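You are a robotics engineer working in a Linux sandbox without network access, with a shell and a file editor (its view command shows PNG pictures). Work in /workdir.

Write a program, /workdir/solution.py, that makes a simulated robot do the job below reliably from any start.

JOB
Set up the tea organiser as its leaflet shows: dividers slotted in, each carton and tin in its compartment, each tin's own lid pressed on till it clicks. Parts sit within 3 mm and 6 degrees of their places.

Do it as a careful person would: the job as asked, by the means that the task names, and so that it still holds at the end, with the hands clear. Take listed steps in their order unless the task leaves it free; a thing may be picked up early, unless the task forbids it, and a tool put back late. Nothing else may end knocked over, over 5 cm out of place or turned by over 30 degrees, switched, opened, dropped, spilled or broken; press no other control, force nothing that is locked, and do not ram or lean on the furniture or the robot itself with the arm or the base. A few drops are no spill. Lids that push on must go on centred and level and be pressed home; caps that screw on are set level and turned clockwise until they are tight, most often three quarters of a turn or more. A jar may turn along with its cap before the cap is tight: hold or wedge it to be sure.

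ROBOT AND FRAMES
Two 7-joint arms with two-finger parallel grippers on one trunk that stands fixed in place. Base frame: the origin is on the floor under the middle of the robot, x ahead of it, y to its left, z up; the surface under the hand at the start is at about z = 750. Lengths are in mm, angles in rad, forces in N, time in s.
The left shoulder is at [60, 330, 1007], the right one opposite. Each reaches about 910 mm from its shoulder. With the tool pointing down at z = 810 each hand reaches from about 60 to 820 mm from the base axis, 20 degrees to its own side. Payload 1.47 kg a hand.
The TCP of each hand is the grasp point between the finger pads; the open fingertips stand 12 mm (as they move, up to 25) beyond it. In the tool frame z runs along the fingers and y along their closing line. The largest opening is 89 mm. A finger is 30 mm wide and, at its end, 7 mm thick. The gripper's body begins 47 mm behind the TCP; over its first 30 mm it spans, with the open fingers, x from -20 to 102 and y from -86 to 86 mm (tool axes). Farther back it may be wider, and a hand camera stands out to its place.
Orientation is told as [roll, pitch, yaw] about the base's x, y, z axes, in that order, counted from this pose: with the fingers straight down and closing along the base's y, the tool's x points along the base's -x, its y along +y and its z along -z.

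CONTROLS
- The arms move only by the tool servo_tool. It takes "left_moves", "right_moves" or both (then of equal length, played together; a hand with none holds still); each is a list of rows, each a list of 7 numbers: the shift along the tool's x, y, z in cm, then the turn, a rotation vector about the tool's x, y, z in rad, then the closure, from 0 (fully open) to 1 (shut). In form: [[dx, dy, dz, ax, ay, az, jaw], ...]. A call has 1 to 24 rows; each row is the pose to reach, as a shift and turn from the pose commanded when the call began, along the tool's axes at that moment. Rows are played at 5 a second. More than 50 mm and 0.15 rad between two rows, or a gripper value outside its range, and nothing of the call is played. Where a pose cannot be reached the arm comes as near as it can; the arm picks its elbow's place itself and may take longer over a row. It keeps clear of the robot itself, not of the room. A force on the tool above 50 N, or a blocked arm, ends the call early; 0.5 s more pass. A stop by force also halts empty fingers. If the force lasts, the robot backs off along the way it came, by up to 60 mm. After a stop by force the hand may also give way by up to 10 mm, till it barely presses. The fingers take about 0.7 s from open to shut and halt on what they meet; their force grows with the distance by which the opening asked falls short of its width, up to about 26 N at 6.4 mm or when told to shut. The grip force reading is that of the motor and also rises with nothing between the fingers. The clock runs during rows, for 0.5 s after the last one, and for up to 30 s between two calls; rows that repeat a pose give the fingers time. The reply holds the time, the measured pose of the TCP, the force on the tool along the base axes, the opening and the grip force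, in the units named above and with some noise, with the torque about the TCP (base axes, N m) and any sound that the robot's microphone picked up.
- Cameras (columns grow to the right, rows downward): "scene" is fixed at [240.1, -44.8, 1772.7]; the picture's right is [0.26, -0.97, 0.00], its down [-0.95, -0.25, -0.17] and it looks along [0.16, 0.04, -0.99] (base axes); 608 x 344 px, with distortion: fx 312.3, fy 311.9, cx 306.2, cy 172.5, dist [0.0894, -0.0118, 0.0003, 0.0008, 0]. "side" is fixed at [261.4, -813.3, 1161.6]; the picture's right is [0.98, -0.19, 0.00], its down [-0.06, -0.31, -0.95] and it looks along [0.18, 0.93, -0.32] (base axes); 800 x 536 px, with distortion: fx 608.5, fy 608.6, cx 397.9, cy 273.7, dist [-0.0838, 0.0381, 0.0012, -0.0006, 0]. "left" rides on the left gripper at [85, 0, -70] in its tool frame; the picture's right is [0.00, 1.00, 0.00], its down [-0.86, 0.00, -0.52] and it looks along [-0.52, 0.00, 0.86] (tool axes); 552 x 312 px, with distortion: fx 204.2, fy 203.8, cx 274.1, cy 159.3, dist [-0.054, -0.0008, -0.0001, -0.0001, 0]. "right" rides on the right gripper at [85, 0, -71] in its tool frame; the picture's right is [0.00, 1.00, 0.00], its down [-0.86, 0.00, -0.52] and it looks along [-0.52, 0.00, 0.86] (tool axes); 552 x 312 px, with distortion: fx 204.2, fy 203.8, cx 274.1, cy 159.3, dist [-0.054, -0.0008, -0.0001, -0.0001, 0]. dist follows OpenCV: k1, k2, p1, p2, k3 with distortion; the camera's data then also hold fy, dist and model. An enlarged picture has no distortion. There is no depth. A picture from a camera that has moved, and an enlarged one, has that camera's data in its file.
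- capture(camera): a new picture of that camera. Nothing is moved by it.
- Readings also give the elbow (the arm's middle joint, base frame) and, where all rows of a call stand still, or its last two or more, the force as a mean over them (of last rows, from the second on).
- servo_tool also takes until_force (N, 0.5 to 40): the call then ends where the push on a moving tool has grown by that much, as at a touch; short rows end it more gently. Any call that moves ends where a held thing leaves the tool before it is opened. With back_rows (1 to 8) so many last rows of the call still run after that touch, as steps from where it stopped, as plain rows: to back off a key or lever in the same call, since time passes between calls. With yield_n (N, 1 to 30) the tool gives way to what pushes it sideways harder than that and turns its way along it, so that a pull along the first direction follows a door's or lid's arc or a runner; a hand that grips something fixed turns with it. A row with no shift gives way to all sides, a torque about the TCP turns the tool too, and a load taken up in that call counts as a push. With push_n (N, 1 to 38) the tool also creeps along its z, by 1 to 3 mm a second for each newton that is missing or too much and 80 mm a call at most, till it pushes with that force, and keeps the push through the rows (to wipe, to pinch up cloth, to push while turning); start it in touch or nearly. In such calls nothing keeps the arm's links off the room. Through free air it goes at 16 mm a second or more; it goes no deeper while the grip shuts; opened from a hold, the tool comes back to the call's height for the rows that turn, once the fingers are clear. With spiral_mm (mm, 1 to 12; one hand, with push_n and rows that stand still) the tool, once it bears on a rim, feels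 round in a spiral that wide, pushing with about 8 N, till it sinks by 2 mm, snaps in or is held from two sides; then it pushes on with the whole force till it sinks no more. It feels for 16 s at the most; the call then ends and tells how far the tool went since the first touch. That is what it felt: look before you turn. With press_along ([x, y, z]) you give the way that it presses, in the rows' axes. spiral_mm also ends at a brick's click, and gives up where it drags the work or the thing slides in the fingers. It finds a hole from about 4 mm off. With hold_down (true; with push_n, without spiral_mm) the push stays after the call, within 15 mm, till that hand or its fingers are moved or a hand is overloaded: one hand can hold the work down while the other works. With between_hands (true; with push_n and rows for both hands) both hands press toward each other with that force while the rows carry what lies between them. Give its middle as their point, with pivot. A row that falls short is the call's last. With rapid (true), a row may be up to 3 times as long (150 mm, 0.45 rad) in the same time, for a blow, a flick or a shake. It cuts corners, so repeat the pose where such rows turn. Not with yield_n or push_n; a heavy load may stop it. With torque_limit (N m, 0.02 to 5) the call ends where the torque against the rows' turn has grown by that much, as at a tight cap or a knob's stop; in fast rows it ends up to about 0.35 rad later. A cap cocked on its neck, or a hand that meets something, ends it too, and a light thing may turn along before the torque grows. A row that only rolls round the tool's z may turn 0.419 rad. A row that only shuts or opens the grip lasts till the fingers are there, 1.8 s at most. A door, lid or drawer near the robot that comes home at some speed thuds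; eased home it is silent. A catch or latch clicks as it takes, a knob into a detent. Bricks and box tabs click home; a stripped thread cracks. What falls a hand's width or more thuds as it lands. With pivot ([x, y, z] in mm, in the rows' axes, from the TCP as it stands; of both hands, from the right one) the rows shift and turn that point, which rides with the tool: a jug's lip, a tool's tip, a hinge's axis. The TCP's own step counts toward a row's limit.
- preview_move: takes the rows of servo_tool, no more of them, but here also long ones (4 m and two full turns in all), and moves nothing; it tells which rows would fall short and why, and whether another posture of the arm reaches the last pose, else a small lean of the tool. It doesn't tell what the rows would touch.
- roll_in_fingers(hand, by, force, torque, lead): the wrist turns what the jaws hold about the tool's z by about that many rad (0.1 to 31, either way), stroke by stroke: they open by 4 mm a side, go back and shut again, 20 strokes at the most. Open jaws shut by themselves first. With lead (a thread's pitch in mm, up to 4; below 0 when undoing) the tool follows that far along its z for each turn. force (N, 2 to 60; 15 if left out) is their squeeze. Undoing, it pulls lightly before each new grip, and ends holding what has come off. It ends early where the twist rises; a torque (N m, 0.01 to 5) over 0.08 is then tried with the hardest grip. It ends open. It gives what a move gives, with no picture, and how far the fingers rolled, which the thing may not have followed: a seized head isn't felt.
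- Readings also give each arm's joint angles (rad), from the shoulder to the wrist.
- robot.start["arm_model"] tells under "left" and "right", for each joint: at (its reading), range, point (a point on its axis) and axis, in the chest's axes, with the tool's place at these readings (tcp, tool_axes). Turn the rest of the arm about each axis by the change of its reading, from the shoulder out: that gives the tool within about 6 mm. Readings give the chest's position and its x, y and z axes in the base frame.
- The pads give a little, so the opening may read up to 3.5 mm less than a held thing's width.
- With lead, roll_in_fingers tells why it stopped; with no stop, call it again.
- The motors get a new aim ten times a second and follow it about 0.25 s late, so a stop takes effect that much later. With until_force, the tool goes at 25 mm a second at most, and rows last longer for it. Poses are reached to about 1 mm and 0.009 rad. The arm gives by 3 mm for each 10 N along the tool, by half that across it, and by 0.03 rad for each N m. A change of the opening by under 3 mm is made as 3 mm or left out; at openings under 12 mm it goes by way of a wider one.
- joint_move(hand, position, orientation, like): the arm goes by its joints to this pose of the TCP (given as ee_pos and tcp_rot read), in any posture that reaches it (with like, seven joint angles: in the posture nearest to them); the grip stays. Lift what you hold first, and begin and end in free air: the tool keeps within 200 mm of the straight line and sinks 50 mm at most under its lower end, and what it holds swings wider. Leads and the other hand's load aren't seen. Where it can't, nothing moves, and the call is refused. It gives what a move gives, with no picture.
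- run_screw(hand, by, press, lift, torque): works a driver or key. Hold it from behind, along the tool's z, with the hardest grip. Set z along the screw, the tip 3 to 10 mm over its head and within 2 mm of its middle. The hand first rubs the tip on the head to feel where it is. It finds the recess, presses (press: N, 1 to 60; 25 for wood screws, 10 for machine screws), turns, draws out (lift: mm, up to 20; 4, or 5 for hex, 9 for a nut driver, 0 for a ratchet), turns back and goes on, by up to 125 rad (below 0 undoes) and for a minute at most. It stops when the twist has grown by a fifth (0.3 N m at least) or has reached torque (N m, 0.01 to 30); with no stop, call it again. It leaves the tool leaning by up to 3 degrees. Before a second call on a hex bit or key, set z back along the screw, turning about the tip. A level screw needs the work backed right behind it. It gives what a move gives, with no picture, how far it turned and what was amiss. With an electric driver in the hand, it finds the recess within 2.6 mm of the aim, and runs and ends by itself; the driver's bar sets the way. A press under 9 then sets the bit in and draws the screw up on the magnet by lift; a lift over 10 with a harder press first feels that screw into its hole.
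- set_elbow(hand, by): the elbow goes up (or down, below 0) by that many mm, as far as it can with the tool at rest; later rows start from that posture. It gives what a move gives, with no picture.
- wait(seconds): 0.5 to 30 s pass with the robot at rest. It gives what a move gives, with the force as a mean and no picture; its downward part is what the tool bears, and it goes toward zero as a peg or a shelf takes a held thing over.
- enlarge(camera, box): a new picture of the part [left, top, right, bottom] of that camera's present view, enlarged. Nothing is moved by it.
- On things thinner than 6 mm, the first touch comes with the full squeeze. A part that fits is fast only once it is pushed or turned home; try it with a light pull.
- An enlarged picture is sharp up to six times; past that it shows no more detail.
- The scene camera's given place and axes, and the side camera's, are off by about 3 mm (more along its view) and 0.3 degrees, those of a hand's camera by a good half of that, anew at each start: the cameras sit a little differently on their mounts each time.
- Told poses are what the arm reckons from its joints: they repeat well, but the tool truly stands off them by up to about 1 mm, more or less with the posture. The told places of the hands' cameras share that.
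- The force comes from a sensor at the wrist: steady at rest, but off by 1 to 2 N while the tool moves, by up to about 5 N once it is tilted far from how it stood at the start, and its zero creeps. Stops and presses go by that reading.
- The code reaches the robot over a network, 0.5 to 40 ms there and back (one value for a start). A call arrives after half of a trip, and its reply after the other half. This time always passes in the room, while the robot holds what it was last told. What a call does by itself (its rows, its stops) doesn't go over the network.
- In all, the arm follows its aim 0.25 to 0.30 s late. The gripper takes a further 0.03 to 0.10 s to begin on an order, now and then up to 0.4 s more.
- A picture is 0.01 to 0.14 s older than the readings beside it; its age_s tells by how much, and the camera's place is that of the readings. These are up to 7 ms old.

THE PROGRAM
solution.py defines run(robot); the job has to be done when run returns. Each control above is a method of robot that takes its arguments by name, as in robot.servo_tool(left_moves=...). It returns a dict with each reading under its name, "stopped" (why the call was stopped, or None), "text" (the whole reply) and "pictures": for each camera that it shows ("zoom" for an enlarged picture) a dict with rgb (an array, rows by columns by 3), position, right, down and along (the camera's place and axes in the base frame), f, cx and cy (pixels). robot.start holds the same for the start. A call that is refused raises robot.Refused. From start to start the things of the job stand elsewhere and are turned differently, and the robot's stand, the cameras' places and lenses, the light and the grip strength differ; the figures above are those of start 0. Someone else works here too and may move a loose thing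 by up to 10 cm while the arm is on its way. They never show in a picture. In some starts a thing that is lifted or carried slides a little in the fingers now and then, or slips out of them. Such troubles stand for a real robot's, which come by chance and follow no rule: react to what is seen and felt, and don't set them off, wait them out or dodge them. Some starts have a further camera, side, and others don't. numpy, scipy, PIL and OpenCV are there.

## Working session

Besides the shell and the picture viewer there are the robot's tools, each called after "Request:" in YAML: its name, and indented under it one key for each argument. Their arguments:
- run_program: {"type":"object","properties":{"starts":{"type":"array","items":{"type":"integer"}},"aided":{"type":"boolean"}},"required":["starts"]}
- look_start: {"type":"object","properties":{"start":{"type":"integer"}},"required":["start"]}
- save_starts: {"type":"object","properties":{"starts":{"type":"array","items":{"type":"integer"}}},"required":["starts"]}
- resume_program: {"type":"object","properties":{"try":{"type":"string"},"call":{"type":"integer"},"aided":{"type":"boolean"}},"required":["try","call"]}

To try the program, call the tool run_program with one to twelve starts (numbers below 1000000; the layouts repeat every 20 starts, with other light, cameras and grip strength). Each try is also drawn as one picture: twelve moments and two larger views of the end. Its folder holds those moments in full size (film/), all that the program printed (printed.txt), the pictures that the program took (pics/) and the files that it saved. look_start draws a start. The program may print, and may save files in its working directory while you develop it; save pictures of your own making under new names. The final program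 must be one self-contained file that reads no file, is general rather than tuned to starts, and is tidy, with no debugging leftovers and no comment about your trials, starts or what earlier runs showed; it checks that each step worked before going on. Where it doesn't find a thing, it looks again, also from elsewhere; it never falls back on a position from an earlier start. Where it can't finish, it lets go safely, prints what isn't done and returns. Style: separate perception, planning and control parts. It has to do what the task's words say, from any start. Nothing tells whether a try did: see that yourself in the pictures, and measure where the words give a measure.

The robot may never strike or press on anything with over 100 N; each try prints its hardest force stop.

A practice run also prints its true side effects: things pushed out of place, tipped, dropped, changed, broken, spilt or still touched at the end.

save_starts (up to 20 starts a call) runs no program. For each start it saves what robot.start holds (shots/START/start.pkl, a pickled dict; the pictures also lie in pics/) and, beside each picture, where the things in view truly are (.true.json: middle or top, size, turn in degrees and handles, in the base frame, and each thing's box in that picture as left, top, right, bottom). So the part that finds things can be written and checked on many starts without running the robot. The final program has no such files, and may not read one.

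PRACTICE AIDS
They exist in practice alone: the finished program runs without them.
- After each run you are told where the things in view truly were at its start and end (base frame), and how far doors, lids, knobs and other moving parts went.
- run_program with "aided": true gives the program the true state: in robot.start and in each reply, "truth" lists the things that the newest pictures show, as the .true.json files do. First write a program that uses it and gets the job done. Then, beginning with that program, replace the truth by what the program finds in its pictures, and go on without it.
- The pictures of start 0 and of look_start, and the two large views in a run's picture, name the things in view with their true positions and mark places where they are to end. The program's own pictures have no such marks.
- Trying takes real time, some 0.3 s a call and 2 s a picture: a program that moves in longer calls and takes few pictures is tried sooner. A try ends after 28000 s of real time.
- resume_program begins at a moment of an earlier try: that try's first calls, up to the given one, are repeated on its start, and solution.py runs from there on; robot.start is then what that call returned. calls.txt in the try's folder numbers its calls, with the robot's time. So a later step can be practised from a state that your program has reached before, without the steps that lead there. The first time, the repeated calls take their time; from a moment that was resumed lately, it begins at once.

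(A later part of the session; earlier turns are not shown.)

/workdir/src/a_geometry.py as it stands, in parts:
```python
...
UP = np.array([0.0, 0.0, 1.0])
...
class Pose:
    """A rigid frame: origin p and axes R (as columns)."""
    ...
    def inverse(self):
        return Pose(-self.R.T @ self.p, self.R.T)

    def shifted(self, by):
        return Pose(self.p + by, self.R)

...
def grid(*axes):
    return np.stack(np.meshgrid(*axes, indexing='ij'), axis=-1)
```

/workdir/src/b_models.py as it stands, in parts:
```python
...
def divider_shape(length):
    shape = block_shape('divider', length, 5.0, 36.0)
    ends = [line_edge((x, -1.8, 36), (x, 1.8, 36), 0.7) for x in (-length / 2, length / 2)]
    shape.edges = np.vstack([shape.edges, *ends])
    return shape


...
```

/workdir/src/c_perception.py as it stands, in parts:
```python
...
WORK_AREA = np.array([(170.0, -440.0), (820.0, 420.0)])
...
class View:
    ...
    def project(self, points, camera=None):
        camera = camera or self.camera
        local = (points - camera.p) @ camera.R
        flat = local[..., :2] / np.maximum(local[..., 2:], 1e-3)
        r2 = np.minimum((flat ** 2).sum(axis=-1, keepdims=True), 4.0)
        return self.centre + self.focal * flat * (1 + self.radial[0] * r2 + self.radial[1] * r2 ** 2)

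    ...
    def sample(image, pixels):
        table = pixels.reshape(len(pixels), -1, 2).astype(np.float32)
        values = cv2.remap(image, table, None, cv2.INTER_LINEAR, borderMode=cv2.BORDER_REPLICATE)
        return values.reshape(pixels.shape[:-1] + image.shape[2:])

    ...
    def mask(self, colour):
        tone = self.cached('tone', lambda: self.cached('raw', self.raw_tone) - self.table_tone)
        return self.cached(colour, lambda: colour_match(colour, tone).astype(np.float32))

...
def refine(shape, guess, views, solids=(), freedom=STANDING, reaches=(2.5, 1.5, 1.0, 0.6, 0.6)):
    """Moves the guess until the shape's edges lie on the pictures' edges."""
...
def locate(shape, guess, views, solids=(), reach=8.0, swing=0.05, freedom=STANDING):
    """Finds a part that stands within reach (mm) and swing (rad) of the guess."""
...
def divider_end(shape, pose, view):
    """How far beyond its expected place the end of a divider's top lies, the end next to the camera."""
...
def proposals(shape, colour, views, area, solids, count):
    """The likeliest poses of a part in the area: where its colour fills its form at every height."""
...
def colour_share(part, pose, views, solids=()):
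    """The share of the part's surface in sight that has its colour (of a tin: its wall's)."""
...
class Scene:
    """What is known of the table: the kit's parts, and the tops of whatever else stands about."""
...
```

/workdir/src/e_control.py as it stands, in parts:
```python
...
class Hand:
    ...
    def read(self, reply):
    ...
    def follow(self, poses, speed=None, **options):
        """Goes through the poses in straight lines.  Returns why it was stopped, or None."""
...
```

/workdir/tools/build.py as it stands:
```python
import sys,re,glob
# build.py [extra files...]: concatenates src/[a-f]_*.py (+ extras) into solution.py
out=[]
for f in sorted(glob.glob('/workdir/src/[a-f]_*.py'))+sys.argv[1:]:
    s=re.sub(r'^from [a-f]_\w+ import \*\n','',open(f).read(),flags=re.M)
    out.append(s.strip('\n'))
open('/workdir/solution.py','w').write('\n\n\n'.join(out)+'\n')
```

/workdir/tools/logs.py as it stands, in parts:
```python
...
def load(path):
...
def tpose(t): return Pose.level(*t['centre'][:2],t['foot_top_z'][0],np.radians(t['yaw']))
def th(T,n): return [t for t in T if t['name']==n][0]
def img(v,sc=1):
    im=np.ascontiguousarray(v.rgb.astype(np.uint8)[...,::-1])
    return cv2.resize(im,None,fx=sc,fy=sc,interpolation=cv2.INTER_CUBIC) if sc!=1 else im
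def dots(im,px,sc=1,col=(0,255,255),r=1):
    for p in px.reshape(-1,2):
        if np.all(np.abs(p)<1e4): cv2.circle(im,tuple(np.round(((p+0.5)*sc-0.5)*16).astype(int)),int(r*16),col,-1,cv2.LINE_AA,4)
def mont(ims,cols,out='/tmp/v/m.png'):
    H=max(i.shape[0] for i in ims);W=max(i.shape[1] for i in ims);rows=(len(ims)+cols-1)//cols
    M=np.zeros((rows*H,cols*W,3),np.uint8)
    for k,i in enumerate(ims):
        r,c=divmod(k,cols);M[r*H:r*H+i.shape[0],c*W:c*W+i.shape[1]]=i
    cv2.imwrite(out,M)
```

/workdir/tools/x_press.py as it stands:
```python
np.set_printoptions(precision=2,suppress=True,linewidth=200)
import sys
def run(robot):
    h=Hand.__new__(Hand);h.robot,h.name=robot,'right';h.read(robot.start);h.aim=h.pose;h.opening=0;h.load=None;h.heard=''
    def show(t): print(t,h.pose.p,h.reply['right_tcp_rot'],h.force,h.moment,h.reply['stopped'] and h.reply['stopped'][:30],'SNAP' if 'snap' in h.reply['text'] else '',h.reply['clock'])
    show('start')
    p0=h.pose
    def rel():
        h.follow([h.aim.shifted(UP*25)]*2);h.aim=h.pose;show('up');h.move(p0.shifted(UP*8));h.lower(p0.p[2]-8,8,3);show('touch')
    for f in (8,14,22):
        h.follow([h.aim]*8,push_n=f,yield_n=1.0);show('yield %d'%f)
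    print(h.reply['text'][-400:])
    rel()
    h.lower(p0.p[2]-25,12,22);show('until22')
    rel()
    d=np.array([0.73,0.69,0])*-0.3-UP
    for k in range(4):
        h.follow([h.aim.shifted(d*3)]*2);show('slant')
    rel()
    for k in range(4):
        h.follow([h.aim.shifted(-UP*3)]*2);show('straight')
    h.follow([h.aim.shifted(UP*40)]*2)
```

Request:
resume_program:
  try: "018_start3"
  call: 285
  aided: true

```text
start 3: the program ran to its end; ended at 511 s after 22 calls; force stops 0; side effects: none; picture: runs/019_start3/film.png
truly, at the start (base frame, mm): tea organiser middle [451.0, 6.0, 771.0], turned -89.0 degrees; long divider middle [333.0, 0.0, 772.0], turned -86.0 degrees; short divider middle [263.0, -5.0, 772.0], turned -86.0 degrees; short divider middle [298.0, -3.0, 772.0], turned -86.0 degrees; red tea tin middle [360.0, -234.0, 783.0], turned -143.0 degrees; green tea tin middle [262.0, -174.0, 783.0], turned -96.0 degrees; blue tea tin middle [456.0, -212.0, 783.0], turned 134.0 degrees; sugar carton middle [459.0, 225.0, 794.0], turned -96.0 degrees; stirrer carton middle [586.0, 187.0, 806.0], turned -79.0 degrees; sweetener carton middle [310.0, 191.0, 784.0], turned 6.0 degrees; red tin lid middle [546.0, -263.0, 755.0], turned 92.0 degrees; green tin lid middle [607.0, -115.0, 755.0], turned -42.0 degrees; blue tin lid middle [599.0, 101.0, 755.0], turned 156.0 degrees; medium paper cup middle [453.0, 315.0, 789.0], turned -70.0 degrees; large paper cup middle [293.0, 340.0, 796.0], turned -43.0 degrees; small paper cup middle [560.0, 290.0, 780.0], turned 98.0 degrees
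truly, at the end (base frame, mm): tea organiser middle [451.0, 7.0, 771.0], turned -89.0 degrees; long divider middle [451.0, 7.0, 774.0], turned -89.0 degrees; short divider middle [452.0, -25.0, 774.0], turned -180.0 degrees; short divider middle [451.0, 40.0, 774.0], turned 1.0 degrees; red tea tin middle [417.0, 73.0, 789.0], turned -88.0 degrees; green tea tin middle [415.0, 4.0, 789.0], turned -89.0 degrees; blue tea tin middle [419.0, -57.0, 789.0], turned -90.0 degrees; sugar carton middle [484.0, 72.0, 800.0], turned -90.0 degrees; stirrer carton middle [484.0, 7.0, 812.0], turned -89.0 degrees; sweetener carton middle [483.0, -58.0, 790.0], turned 0.0 degrees; red tin lid middle [546.0, -263.0, 755.0], turned 92.0 degrees; green tin lid middle [415.0, 4.0, 819.0], turned -20.0 degrees; blue tin lid middle [599.0, 101.0, 755.0], turned 156.0 degrees; divider stand middle [298.0, -3.0, 757.0], turned -86.0 degrees; medium paper cup middle [413.0, 410.0, 789.0], turned -43.0 degrees; small paper cup middle [288.0, 460.0, 780.0], turned -43.0 degrees
start [418.5   8.3 850.4] [0.002, -0.002, 0.006] [ 0.2 -0.2  1.1] [0.   0.03 0.03] stopped in row 8 (right hand):  481.9
yield 8 [418.7   8.5 850.1] [0.004, -0.004, 0.006] [-0.4 -0.6  7.5] [-0.05  0.08  0.02] None  484.1
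yield 14 [419.    8.9 849.7] [0.0, -0.005, 0.005] [ 0.1 -0.5 13.5] [-0.01  0.06  0.03] None  486.3
yield 22 [419.2   8.6 848.4] [0.002, -0.005, 0.005] [ 0.2  0.2 21.9] [-0.03  0.06  0.02] None SNAP 488.4
 force: [-0.62, -0.96, 20.36]
right_moment: [-0.03, 0.06, 0.02]
right_grip_width: 0.0
right_grip_force: 22.1
right_joint angles: [0.08, 0.302, 0.707, 2.11, -0.271, 0.813, -2.196]
right_elbow: [182.1, -286.1, 1275.1]
right joints allow a turn about the tool's z of: [5.411, -1.396]
chest position: [-0.3, -0.0, 1007.0]
chest axes: [[1.0, 0.0, 0.0003], [0.0, 1.0, 0.0], [-0.0003, 0.0, 1.0]]
heard: snap
up [415.    5.5 860.8] [-0.009, 0.009, 0.005] [ 0.3 -0.1  0.5] [0.02 0.04 0.02] None  489.4
touch [419.3   7.7 849.3] [0.0, 0.002, 0.006] [-0.1 -0.3  1.1] [ 0.01 -0.01  0.03] stopped in row 8 (right hand):  492.5
until22 [419.6   8.5 849.3] [0.002, 0.002, 0.006] [0.  0.1 1.3] [ 0.   -0.01  0.02] stopped in row 6 (right hand):  494.3
up [418.8   7.7 873.8] [0.002, 0.002, 0.006] [0.1 0.1 0.3] [-0.01  0.    0.01] None  495.2
touch [418.8   8.6 849.2] [0.002, 0.0, 0.006] [ 0.1 -0.2  1.1] [0.01 0.03 0.03] stopped in row 8 (right hand):  498.4
slant [418.7   8.6 849.1] [0.005, -0.003, 0.005] [ 0.2 -0.1  5.3] [0.02 0.04 0.03] None  499.4
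slant [418.7   8.8 848.9] [0.005, -0.005, 0.005] [-0.2 -1.3 10.6] [-0.01  0.08  0.03] None  500.3
slant [418.7   8.9 848.8] [0.007, -0.009, 0.005] [-0.2 -1.4 15.8] [-0.01  0.1   0.03] None  501.3
slant [418.8   9.1 848.6] [0.007, -0.009, 0.005] [-1.2 -2.3 19.6] [-0.06  0.18  0.03] None  502.3
up [415.8   5.6 862.4] [0.004, -0.002, 0.005] [0.  0.  0.5] [0.   0.   0.02] None  503.2
touch [418.6   8.9 849.2] [0.002, 0.0, 0.005] [0.1 0.  1. ] [-0.04  0.01  0.02] stopped in row 8 (right hand):  506.4
straight [419.    9.3 849.1] [0.002, -0.002, 0.005] [-1.3 -1.2  6.5] [-0.07  0.06  0.03] None  507.4
straight [418.9   9.4 848.8] [0.004, -0.003, 0.005] [-1.9 -1.7 11.6] [-0.09  0.11  0.02] None  508.4
straight [419.4  10.3 849. ] [0.005, -0.004, 0.007] [-3.5 -3.3 17.8] [-0.1   0.18  0.04] None  509.3
straight [420.1  10.9 848.9] [0.005, -0.004, 0.007] [-4.5 -4.7 23.1] [-0.09  0.23  0.05] None  510.3
```

```bash
cd /workdir && python3 - <<'E'
s=open('tools/x_press.py').read()
s=s[:s.index('    for f in (8,14')]+'''    for rep in range(3):
        for f,n in ((2,4),(12,6),(24,10),(12,5),(2,8)):
            h.follow([h.aim]*n,push_n=f,yield_n=1.0);show('yield %d'%f)
        rel()
    h.follow([h.aim.shifted(UP*40)]*2)
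'''
open('tools/x_press.py','w').write(s)
E
python3 tools/build.py tools/x_press.py
```

```text
(no output)
```

Request:
resume_program:
  try: "018_start3"
  call: 285

```text
start 3: the program ran to its end; ended at 523 s after 25 calls; force stops 0; side effects: none; picture: runs/020_start3/film.png
truly, at the start (base frame, mm): tea organiser middle [451.0, 6.0, 771.0], turned -89.0 degrees; long divider middle [333.0, 0.0, 772.0], turned -86.0 degrees; short divider middle [263.0, -5.0, 772.0], turned -86.0 degrees; short divider middle [298.0, -3.0, 772.0], turned -86.0 degrees; red tea tin middle [360.0, -234.0, 783.0], turned -143.0 degrees; green tea tin middle [262.0, -174.0, 783.0], turned -96.0 degrees; blue tea tin middle [456.0, -212.0, 783.0], turned 134.0 degrees; sugar carton middle [459.0, 225.0, 794.0], turned -96.0 degrees; stirrer carton middle [586.0, 187.0, 806.0], turned -79.0 degrees; sweetener carton middle [310.0, 191.0, 784.0], turned 6.0 degrees; red tin lid middle [546.0, -263.0, 755.0], turned 92.0 degrees; green tin lid middle [607.0, -115.0, 755.0], turned -42.0 degrees; blue tin lid middle [599.0, 101.0, 755.0], turned 156.0 degrees; medium paper cup middle [453.0, 315.0, 789.0], turned -70.0 degrees; large paper cup middle [293.0, 340.0, 796.0], turned -43.0 degrees; small paper cup middle [560.0, 290.0, 780.0], turned 98.0 degrees
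truly, at the end (base frame, mm): tea organiser middle [451.0, 7.0, 771.0], turned -89.0 degrees; long divider middle [451.0, 7.0, 774.0], turned -89.0 degrees; short divider middle [452.0, -26.0, 774.0], turned -179.0 degrees; short divider middle [451.0, 40.0, 774.0], turned 1.0 degrees; red tea tin middle [417.0, 73.0, 789.0], turned -88.0 degrees; green tea tin middle [415.0, 3.0, 789.0], turned -90.0 degrees; blue tea tin middle [419.0, -57.0, 789.0], turned -90.0 degrees; sugar carton middle [484.0, 72.0, 800.0], turned -90.0 degrees; stirrer carton middle [484.0, 7.0, 812.0], turned -89.0 degrees; sweetener carton middle [484.0, -58.0, 790.0], turned 0.0 degrees; red tin lid middle [546.0, -263.0, 755.0], turned 92.0 degrees; green tin lid middle [415.0, 3.0, 819.0], turned -20.0 degrees; blue tin lid middle [599.0, 101.0, 755.0], turned 156.0 degrees; divider stand middle [298.0, -3.0, 757.0], turned -86.0 degrees; medium paper cup middle [413.0, 410.0, 789.0], turned -43.0 degrees; small paper cup middle [288.0, 460.0, 780.0], turned -43.0 degrees
start [418.5   8.3 850.4] [0.002, -0.002, 0.006] [ 0.2 -0.2  1.1] [0.   0.03 0.03] stopped in row 8 (right hand):  481.9
yield 2 [418.5   8.4 850.3] [0.002, -0.002, 0.006] [ 0.  -0.3  3.1] [-0.01  0.05  0.03] None  483.3
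yield 12 [418.5   8.6 850. ] [0.005, -0.005, 0.005] [ 0.2 -0.9 10.3] [-0.01  0.06  0.03] None  485.1
yield 24 [419.1   8.6 848.3] [0.003, -0.005, 0.005] [-0.4 -0.6 24.2] [0.   0.04 0.02] None SNAP 487.6
yield 12 [418.9   8.4 848.6] [0.0, -0.002, 0.005] [ 0.8  0.2 13.6] [ 0.02 -0.02  0.02] None  489.2
yield 2 [416.8   5.8 849.3] [-0.005, 0.006, 0.007] [0.  0.3 2.6] [-0.04 -0.01  0.03] None  491.4
up [416.2   6.2 873.4] [-0.005, 0.005, 0.005] [ 0.2 -0.1  0.6] [0.01 0.02 0.02] None  492.4
touch [419.4   8.3 849.1] [0.004, -0.002, 0.007] [-0.2  0.1  1.1] [-0.05 -0.04  0.03] stopped in row 8 (right hand):  495.4
yield 2 [419.4   8.3 849.1] [0.004, -0.002, 0.007] [-0.1  0.   1.3] [-0.02 -0.03  0.03] None  496.8
yield 12 [419.7   8.7 848.8] [0.002, -0.003, 0.007] [-0.2  0.1 10.5] [0.01 0.06 0.03] None  498.6
yield 24 [419.8   9.2 848.5] [0.007, -0.001, 0.009] [ 0.2 -0.6 23.9] [0.   0.1  0.02] None  501.1
yield 12 [419.5   8.9 848.7] [0.003, 0.001, 0.007] [ 1.   0.3 13.6] [ 0.   -0.04  0.03] None  502.7
yield 2 [417.    6.5 849.2] [-0.002, 0.009, 0.009] [ 0.3 -0.1  1.4] [0.02 0.02 0.02] None  504.9
up [417.4   6.7 874.3] [-0.002, 0.009, 0.009] [-0.1 -0.3  0.5] [ 0.03 -0.02  0.02] None  505.9
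touch [418.7   8.6 849.2] [-0.002, 0.0, 0.009] [-0.2 -0.3  0.6] [0.01 0.01 0.03] stopped in row 7 (right hand):  508.8
yield 2 [418.8   8.7 849.1] [-0.002, 0.0, 0.009] [ 0.  -0.4  2.8] [0.03 0.02 0.02] None  510.2
yield 12 [418.9   8.6 848.9] [0.007, -0.002, 0.009] [1.1 0.3 9.2] [0.06 0.04 0.02] None  512.0
yield 24 [419.4   9.2 848.6] [0.007, 0.0, 0.012] [-0.7 -0.6 23.2] [-0.01  0.07  0.02] None  514.5
yield 12 [418.7   8.3 848.9] [0.004, 0.001, 0.01] [ 1.4  0.  12.2] [ 0.01 -0.03  0.03] None  516.1
yield 2 [417.1   6.5 849.2] [0.0, 0.002, 0.01] [-0.3 -0.2  1.2] [ 0.02 -0.01  0.01] None  518.3
up [417.6   5.8 874.2] [0.0, 0.002, 0.01] [-0.2 -0.3  0.1] [ 0.05 -0.02  0.01] None  519.2
touch [418.5   8.7 849.2] [0.0, 0.0, 0.002] [ 0.1 -0.7  1.1] [0.06 0.03 0.03] stopped in row 8 (right hand):  522.4
```

```bash
cd /workdir && python3 - <<'E'
s=open('tools/x_press.py').read()
s=s[:s.index('    for rep in range(3)')]+'''    d=np.array([0.73,0.69,0])*-0.3-UP
    for rep in range(4):
        h.follow([h.aim.shifted(d*25)],12,until_force=26);show('slant')
        print([(t['name'],t['centre']) for t in h.reply.get('truth',[]) if 'green' in t['name']])
        rel()
        r=robot.capture(camera='right');print([(t['name'],t['centre']) for t in r.get('truth',[]) if 'green' in t['name']])
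    h.follow([h.aim.shifted(UP*40)]*2)
'''
open('tools/x_press.py','w').write(s)
E
python3 tools/build.py tools/x_press.py
```

```text
(no output)
```

Request:
resume_program:
  try: "018_start3"
  call: 285
  aided: true

```text
start 3: the program ran to its end; ended at 509 s after 21 calls; force stops 0; side effects: none; picture: runs/021_start3/film.png
truly, at the start (base frame, mm): tea organiser middle [451.0, 6.0, 771.0], turned -89.0 degrees; long divider middle [333.0, 0.0, 772.0], turned -86.0 degrees; short divider middle [263.0, -5.0, 772.0], turned -86.0 degrees; short divider middle [298.0, -3.0, 772.0], turned -86.0 degrees; red tea tin middle [360.0, -234.0, 783.0], turned -143.0 degrees; green tea tin middle [262.0, -174.0, 783.0], turned -96.0 degrees; blue tea tin middle [456.0, -212.0, 783.0], turned 134.0 degrees; sugar carton middle [459.0, 225.0, 794.0], turned -96.0 degrees; stirrer carton middle [586.0, 187.0, 806.0], turned -79.0 degrees; sweetener carton middle [310.0, 191.0, 784.0], turned 6.0 degrees; red tin lid middle [546.0, -263.0, 755.0], turned 92.0 degrees; green tin lid middle [607.0, -115.0, 755.0], turned -42.0 degrees; blue tin lid middle [599.0, 101.0, 755.0], turned 156.0 degrees; medium paper cup middle [453.0, 315.0, 789.0], turned -70.0 degrees; large paper cup middle [293.0, 340.0, 796.0], turned -43.0 degrees; small paper cup middle [560.0, 290.0, 780.0], turned 98.0 degrees
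truly, at the end (base frame, mm): tea organiser middle [451.0, 7.0, 771.0], turned -89.0 degrees; long divider middle [451.0, 7.0, 774.0], turned -89.0 degrees; short divider middle [452.0, -25.0, 774.0], turned -180.0 degrees; short divider middle [451.0, 40.0, 774.0], turned 1.0 degrees; red tea tin middle [417.0, 73.0, 789.0], turned -88.0 degrees; green tea tin middle [419.0, 8.0, 789.0], turned -89.0 degrees; blue tea tin middle [419.0, -57.0, 789.0], turned -90.0 degrees; sugar carton middle [484.0, 72.0, 800.0], turned -90.0 degrees; stirrer carton middle [485.0, 7.0, 812.0], turned -89.0 degrees; sweetener carton middle [484.0, -58.0, 790.0], turned 0.0 degrees; red tin lid middle [546.0, -263.0, 755.0], turned 92.0 degrees; green tin lid middle [419.0, 8.0, 819.0], turned -19.0 degrees; blue tin lid middle [599.0, 101.0, 755.0], turned 156.0 degrees; divider stand middle [298.0, -3.0, 757.0], turned -86.0 degrees; medium paper cup middle [413.0, 410.0, 789.0], turned -43.0 degrees; small paper cup middle [288.0, 460.0, 780.0], turned -43.0 degrees
start [418.5   8.3 850.4] [0.002, -0.002, 0.006] [ 0.2 -0.2  1.1] [0.   0.03 0.03] stopped in row 8 (right hand):  481.9
slant [418.4   8.  849.3] [0.004, -0.005, 0.007] [-1.3 -0.7  4.3] [-0.04  0.05  0.03] stopped in row 9 (right hand): SNAP 484.3
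[('green tea tin', [419.0, 7.0, 789.0]), ('green tin lid', [419.0, 8.0, 819.0])]
up [418.    7.7 873.7] [0.0, 0.002, 0.009] [ 0.1 -0.2  0.5] [0.03 0.02 0.02] None  485.3
touch [419.1   8.3 849.5] [0.0, -0.005, 0.007] [ 0.1 -0.2  1. ] [0.   0.02 0.03] stopped in row 8 (right hand):  488.5
[('green tea tin', [419.0, 8.0, 789.0]), ('green tin lid', [419.0, 8.0, 819.0])]
slant [418.7   9.2 849.3] [0.004, -0.007, 0.007] [-0.2 -0.8  3.5] [-0.04  0.04  0.03] stopped in row 9 (right hand):  490.8
[('green tea tin', [419.0, 7.0, 789.0]), ('green tin lid', [419.0, 8.0, 819.0])]
up [418.6   8.1 873.7] [0.004, -0.009, 0.007] [-0.1  0.2  0.5] [-0.03 -0.01  0.02] None  491.8
touch [418.4   8.4 849.3] [0.002, 0.0, 0.007] [0.  0.1 1. ] [-0.05 -0.01  0.02] stopped in row 8 (right hand):  494.9
[('green tea tin', [419.0, 8.0, 789.0]), ('green tin lid', [419.0, 8.0, 819.0])]
slant [418.8   9.1 849.3] [0.009, 0.0, 0.009] [-0.6 -0.8  3.3] [-0.03  0.04  0.03] stopped in row 8 (right hand):  497.2
[('green tea tin', [419.0, 8.0, 789.0]), ('green tin lid', [419.0, 8.0, 819.0])]
up [419.    9.2 873.4] [0.0, -0.002, 0.0] [0.4 0.2 0.6] [-0.01  0.05  0.02] None  498.2
touch [417.7   8.2 849.3] [0.0, -0.002, 0.009] [-0.2 -0.3  0.8] [ 0.03 -0.03  0.03] stopped in row 8 (right hand):  501.3
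[('green tea tin', [419.0, 8.0, 789.0]), ('green tin lid', [419.0, 8.0, 819.0])]
slant [417.5   8.  849.3] [0.009, -0.006, 0.01] [-1.3  0.   3.2] [0.01 0.03 0.02] stopped in row 8 (right hand):  503.6
[('green tea tin', [419.0, 8.0, 789.0]), ('green tin lid', [419.0, 8.0, 819.0])]
up [418.3   7.1 873. ] [0.0, 0.004, 0.011] [0.  0.2 0.5] [-0.05  0.    0.02] None  504.5
touch [418.9   9.  849.2] [0.0, -0.005, 0.004] [ 0.  -0.4  1. ] [0.   0.02 0.02] stopped in row 8 (right hand):  507.7
[('green tea tin', [419.0, 8.0, 789.0]), ('green tin lid', [419.0, 8.0, 819.0])]
```

```bash
cd /workdir && mkdir -p /tmp/v && cat > /tmp/t1.py <<'E'
import sys,glob;sys.path.insert(0,'/workdir/tools')
from logs import *
def divider_end2(shape, pose, view):
    length, _, height = shape.size
    side = np.sign((pose.inverse() @ view.camera.p)[0])
    beyond = np.arange(-15, 15, 0.1)
    strip = grid(side * (length / 2 + beyond), np.linspace(-1.5, 1.5, 13), [height])[:, :, 0]
    profile = np.log(view.sample(view.rgb, view.project(pose @ strip)).mean(axis=1) + 30)
    change = 14*np.linalg.norm(ndimage.gaussian_filter1d(profile, 5, axis=0, order=1), axis=1)
    peaks = np.flatnonzero((change == ndimage.maximum_filter1d(change, 9)) & (change > 0.03))
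    return [(round(beyond[p],1),round(change[p],2)) for p in peaks]
ims=[]
for d in sorted(glob.glob('/workdir/runs/018*')):
    V,T=load(d+'/log.pkl')
    ml=[v for v in V if v.tag in('measure_load','<listcomp>') and v.load]
    for a,b in zip(ml,ml[1:]):
        ld=Pose(*b.load)
        if b.call==a.call+1 and abs(ld.p[2]-43)<4:
            L=196. if abs(ld.p[0])<15 and False else None
            pose=b.tool@ld
            L=196. if abs(abs(ld.p[0])-10.5)<5 else 131.
            sh=divider_shape(L)
            print(d[-6:],b.call,L,round(divider_end(sh,pose,b),1),[(float(x),float(y)) for x,y in divider_end2(sh,pose,b)])
            if len(ims)<12 and b.call<62: ims+= [img(a),img(b)]
mont(ims[:12],3)
E
python3 /tmp/t1.py
```

```text
start3 55 196.0 -1.0 [(-14.0, 0.07000000029802322), (-12.6, 0.07999999821186066), (-11.3, 0.07000000029802322), (-9.5, 0.05000000074505806), (0.8, 0.8799999952316284), (2.9, 0.3499999940395355), (4.7, 0.10999999940395355), (10.4, 0.20000000298023224), (12.0, 0.05999999865889549)]
start3 59 196.0 -0.1 [(-13.7, 0.05999999865889549), (-11.6, 0.07999999821186066), (-8.4, 0.03999999910593033), (-1.6, 0.03999999910593033), (-0.1, 1.3600000143051147), (1.1, 0.28999999165534973), (3.3, 0.5099999904632568), (5.8, 0.07999999821186066)]
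start3 84 131.0 0.5 [(-0.6, 0.8100000023841858), (0.8, 0.5299999713897705), (4.4, 0.1599999964237213), (7.4, 0.07000000029802322)]
start3 88 131.0 0.1 [(-0.3, 0.9200000166893005), (0.9, 0.23999999463558197), (2.3, 0.23999999463558197), (3.5, 0.5400000214576721)]
start3 108 131.0 -0.9 [(-0.4, 0.699999988079071), (1.0, 0.25999999046325684), (2.1, 0.3700000047683716), (3.6, 0.5899999737739563), (7.2, 0.14000000059604645), (10.5, 0.05000000074505806), (11.8, 0.05000000074505806)]
start3 113 131.0 0.7 [(0.4, 1.4800000190734863), (1.7, 0.8799999952316284), (3.6, 0.4000000059604645), (5.5, 0.4099999964237213), (11.2, 0.11999999731779099)]
start4 55 196.0 -0.5 [(-13.9, 0.12999999523162842), (-12.1, 0.10000000149011612), (-10.6, 0.09000000357627869), (-8.0, 0.05999999865889549), (-1.0, 0.029999999329447746), (0.4, 0.6600000262260437), (1.8, 0.3799999952316284), (6.7, 0.05999999865889549), (9.0, 0.12999999523162842)]
start4 60 196.0 13.3 [(-13.3, 0.17000000178813934), (-10.8, 0.10999999940395355), (-8.9, 0.10000000149011612), (-0.0, 0.8700000047683716), (2.5, 0.5699999928474426), (4.9, 0.05999999865889549), (9.4, 0.05000000074505806)]
start4 76 131.0 0.0 []
start4 81 131.0 0.0 []
start4 89 131.0 0.0 []
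start4 94 131.0 0.0 []
start4 110 131.0 0.0 []
start4 114 131.0 0.0 []
start4 126 131.0 0.0 []
start4 131 131.0 0.0 []
start4 139 131.0 0.0 []
start4 144 131.0 0.0 []
start5 56 196.0 -0.5 [(-14.1, 0.05000000074505806), (-12.0, 0.07000000029802322), (0.4, 0.7099999785423279), (1.5, 0.27000001072883606), (4.4, 0.05999999865889549), (6.9, 0.05999999865889549), (9.3, 0.18000000715255737)]
start5 60 196.0 -0.1 [(-13.2, 0.07999999821186066), (-11.8, 0.07999999821186066), (-1.5, 0.029999999329447746), (-0.0, 0.9599999785423279), (2.6, 0.5199999809265137), (4.8, 0.09000000357627869), (9.1, 0.05999999865889549)]
start5 84 131.0 -0.1 [(-0.4, 0.7799999713897705), (1.3, 0.1599999964237213), (2.4, 0.5199999809265137), (5.5, 0.1599999964237213), (9.0, 0.03999999910593033)]
start5 89 131.0 0.2 [(-0.1, 1.440000057220459), (1.1, 0.7400000095367432), (2.9, 0.23999999463558197), (4.1, 0.5400000214576721), (9.0, 0.11999999731779099)]
start5 103 131.0 -0.1 [(-0.1, 0.6200000047683716), (2.2, 0.5299999713897705), (5.2, 0.12999999523162842), (9.2, 0.05000000074505806), (10.6, 0.05999999865889549)]
start5 109 131.0 0.2 [(-0.1, 1.0299999713897705), (1.1, 0.28999999165534973), (2.4, 0.20999999344348907), (3.6, 0.5), (8.7, 0.10999999940395355)]
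start5 125 131.0 -0.0 [(-0.2, 0.6499999761581421), (2.4, 0.5199999809265137), (5.6, 0.11999999731779099), (9.0, 0.03999999910593033), (10.6, 0.03999999910593033)]
start5 129 131.0 0.3 [(-0.0, 1.9500000476837158), (1.3, 1.25), (3.3, 0.2199999988079071), (4.4, 0.5400000214576721), (9.4, 0.10999999940395355)]
start5 151 131.0 -0.6 [(-0.7, 0.6499999761581421), (1.5, 0.5199999809265137), (4.9, 0.12999999523162842), (9.2, 0.05000000074505806), (10.5, 0.03999999910593033)]
start5 156 131.0 0.2 [(-0.0, 0.8999999761581421), (2.3, 0.23000000417232513), (3.5, 0.5199999809265137), (8.9, 0.10000000149011612)]
start6 57 196.0 -0.1 [(-13.8, 0.09000000357627869), (-12.2, 0.07000000029802322), (-10.1, 0.05999999865889549), (-0.0, 0.75), (1.3, 0.38999998569488525), (6.5, 0.03999999910593033), (8.6, 0.15000000596046448)]
start6 61 196.0 -0.1 [(-13.8, 0.10000000149011612), (-11.9, 0.10000000149011612), (-1.5, 0.03999999910593033), (-0.0, 1.0), (2.8, 0.5600000023841858), (4.8, 0.07999999821186066), (6.2, 0.05999999865889549), (9.3, 0.029999999329447746)]
start6 80 131.0 0.2 [(-0.3, 0.6100000143051147), (2.1, 0.6399999856948853), (5.9, 0.07999999821186066), (9.1, 0.07000000029802322)]
start6 85 131.0 -0.1 [(-0.0, 0.8999999761581421), (1.7, 0.23999999463558197), (3.2, 0.550000011920929)]
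start6 93 131.0 0.0 [(-0.1, 0.5899999737739563), (1.2, 0.44999998807907104), (2.7, 0.6899999976158142), (6.6, 0.10000000149011612), (9.4, 0.07999999821186066)]
start6 98 131.0 -0.2 [(-0.1, 0.9800000190734863), (1.2, 0.27000001072883606), (2.4, 0.3199999928474426), (3.9, 0.5199999809265137)]
start6 108 131.0 0.1 [(-0.0, 0.6800000071525574), (2.1, 0.6899999976158142), (6.0, 0.10000000149011612), (9.3, 0.05999999865889549)]
start6 112 131.0 -0.3 [(-0.0, 1.3799999952316284), (1.1, 0.6299999952316284), (2.8, 0.3499999940395355), (4.3, 0.5)]
start6 128 131.0 0.3 [(-0.2, 0.6299999952316284), (2.2, 0.6899999976158142), (6.4, 0.10000000149011612), (9.2, 0.05999999865889549)]
start6 132 131.0 -0.2 [(-0.1, 1.4700000286102295), (1.1, 0.6899999976158142), (2.9, 0.3799999952316284), (4.4, 0.5299999713897705)]
start6 155 131.0 -0.0 [(0.2, 0.9900000095367432), (2.0, 0.6600000262260437), (5.8, 0.05999999865889549), (8.0, 0.6200000047683716)]
start6 160 131.0 -0.0 [(-0.2, 0.9599999785423279), (2.1, 0.5400000214576721), (3.6, 0.5)]
start7 57 196.0 -0.2 [(-0.1, 0.23999999463558197), (1.6, 0.14000000059604645), (2.9, 0.12999999523162842), (5.0, 0.09000000357627869)]
start7 61 196.0 0.2 [(0.2, 0.23999999463558197), (2.0, 0.10999999940395355), (6.0, 0.10000000149011612)]
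start7 80 131.0 0.3 [(-0.5, 0.3100000023841858), (0.5, 0.25), (4.1, 0.05999999865889549), (6.7, 0.05999999865889549)]
start7 84 131.0 -0.1 [(-0.1, 0.6899999976158142), (2.1, 0.46000000834465027)]
start7 105 131.0 0.2 [(-0.4, 0.49000000953674316), (0.8, 0.27000001072883606), (4.6, 0.05000000074505806)]
start7 109 131.0 -0.1 [(-0.1, 0.7900000214576721), (2.5, 0.46000000834465027)]
```

```bash
cd /workdir && cat > /tmp/t2.py <<'E'
import sys,glob;sys.path.insert(0,'/workdir/tools')
from logs import *
ims=[]
for d,calls in (('018_start6',(61,80,85,98)),('018_start5',(89,156))):
    V,T=load('/workdir/runs/'+d+'/log.pkl')
    for b in V:
      if b.call in calls and b.load:
        ld=Pose(*b.load);pose=b.tool@ld
        L=196. if abs(abs(ld.p[0])-10.5)<5 else 131.
        side=np.sign((pose.inverse() @ b.camera.p)[0])
        im=img(b)
        dots(im,b.project(pose@grid(side*(L/2+np.arange(-2,6,1.0)),[4.0],[36]).reshape(-1,3)))
        dots(im,b.project(pose@grid([side*(L/2)],[-4,4.0],[36]).reshape(-1,3)),col=(0,0,255),r=2)
        ims.append(im)
mont(ims,3)
E
python3 /tmp/t2.py
```

```text
(no output)
```

View /tmp/v/m.png

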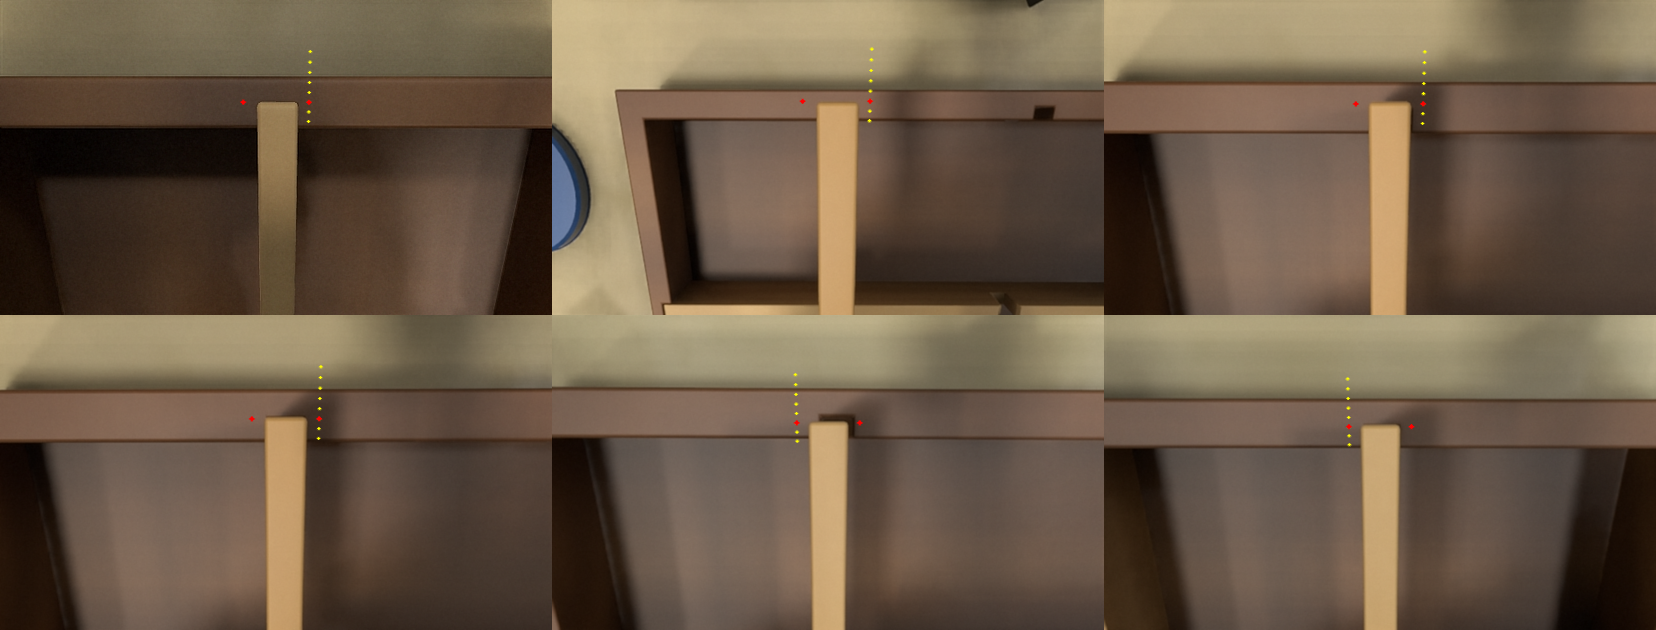

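```bash
cd /workdir && cat > /tmp/t3.py <<'E'
import sys,glob;sys.path.insert(0,'/workdir/tools')
from logs import *
V,T=load('/workdir/runs/018_start2/log.pkl')
print([(v.call,v.tag,v.hand) for v in V])
vs=[v for v in V if v.table_tone is not None and v.tag!='calibrate']
S=Scene();p=[p for p in S.parts if 'sugar' in p.name][0]
t=tpose(th(T,'sugar carton'));print(t.p,t.yaw)
ims=[]
for v in vs:
    im=img(v);dots(im,v.project(t@p.shape.edges[:,:3]),r=0.6);m=cv2.cvtColor((v.mask('white')*255).astype(np.uint8),cv2.COLOR_GRAY2BGR);ims+=[im,m]
mont(ims,4)
for g in proposals(p.shape,p.colour,vs,WORK_AREA,(),6):
    f=locate(p.shape,g,vs,(),14.,24/52);print(g.p,f.pose.p,f.support,colour_share(p,f.pose,vs))
f=refine(p.shape,t,vs);print(f.pose.p,f.support,f.count,colour_share(p,f.pose,vs))
E
python3 /tmp/t3.py; grep -n "find" runs/018_start2/trace.txt
```

```text
[(0, '', None), (0, '', None), (2, '', None), (3, '', None), (5, 'overview', 'right'), (7, 'overview', 'right'), (10, 'overview', 'left'), (12, 'overview', 'left'), (15, 'calibrate', 'left'), (19, 'calibrate', 'left'), (23, 'calibrate', 'left'), (27, 'calibrate', 'left'), (32, 'calibrate', 'right'), (36, 'calibrate', 'right'), (40, 'calibrate', 'right'), (44, 'calibrate', 'right')]
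[702. 191. 750.] -2.251474735072685
[399.23 349.23 750.  ] [394.241 341.75  750.323] 0.394990366088632 0.9999999827498244
[627.23 385.23 750.  ] [633.702 387.997 751.165] 0.4292929292929293 0.999999971412508
[383.23 325.23 750.  ] [392.837 339.434 750.451] 0.38549618320610685 0.9999999827670178
[647.23 405.23 750.  ] [635.579 390.148 750.901] 0.4173027989821883 0.9999999701422827
[819.23 205.23 750.  ] [828.603 190.762 749.568] 0.3593314763231198 0.920321393887948
[719.23 189.23 750.  ] [703.12  189.639 749.106] 0.6651480637813212 0.99856269829042
[701.995 190.44  749.064] 0.6900452488687783 442 0.99717763765714
8:12 t0 find organiser(525.8 33.0 750.0|83.79 t0.00) -> True
37:44 t0 find stand(375.7 5.6 750.0|88.11 t0.00) -> True
38:44 t0 find green lid(410.2 -247.6 750.0|0.01 t0.00) -> True
39:44 t0 find red lid(695.2 -42.3 750.0|0.14 t0.00) -> True
40:44 t0 find blue lid(679.2 79.5 750.0|0.09 t0.00) -> True
41:44 t0 find sweetener carton(389.4 187.1 750.0|54.99 t0.00) -> True
42:44 t0 find sugar cartonNone -> False
```

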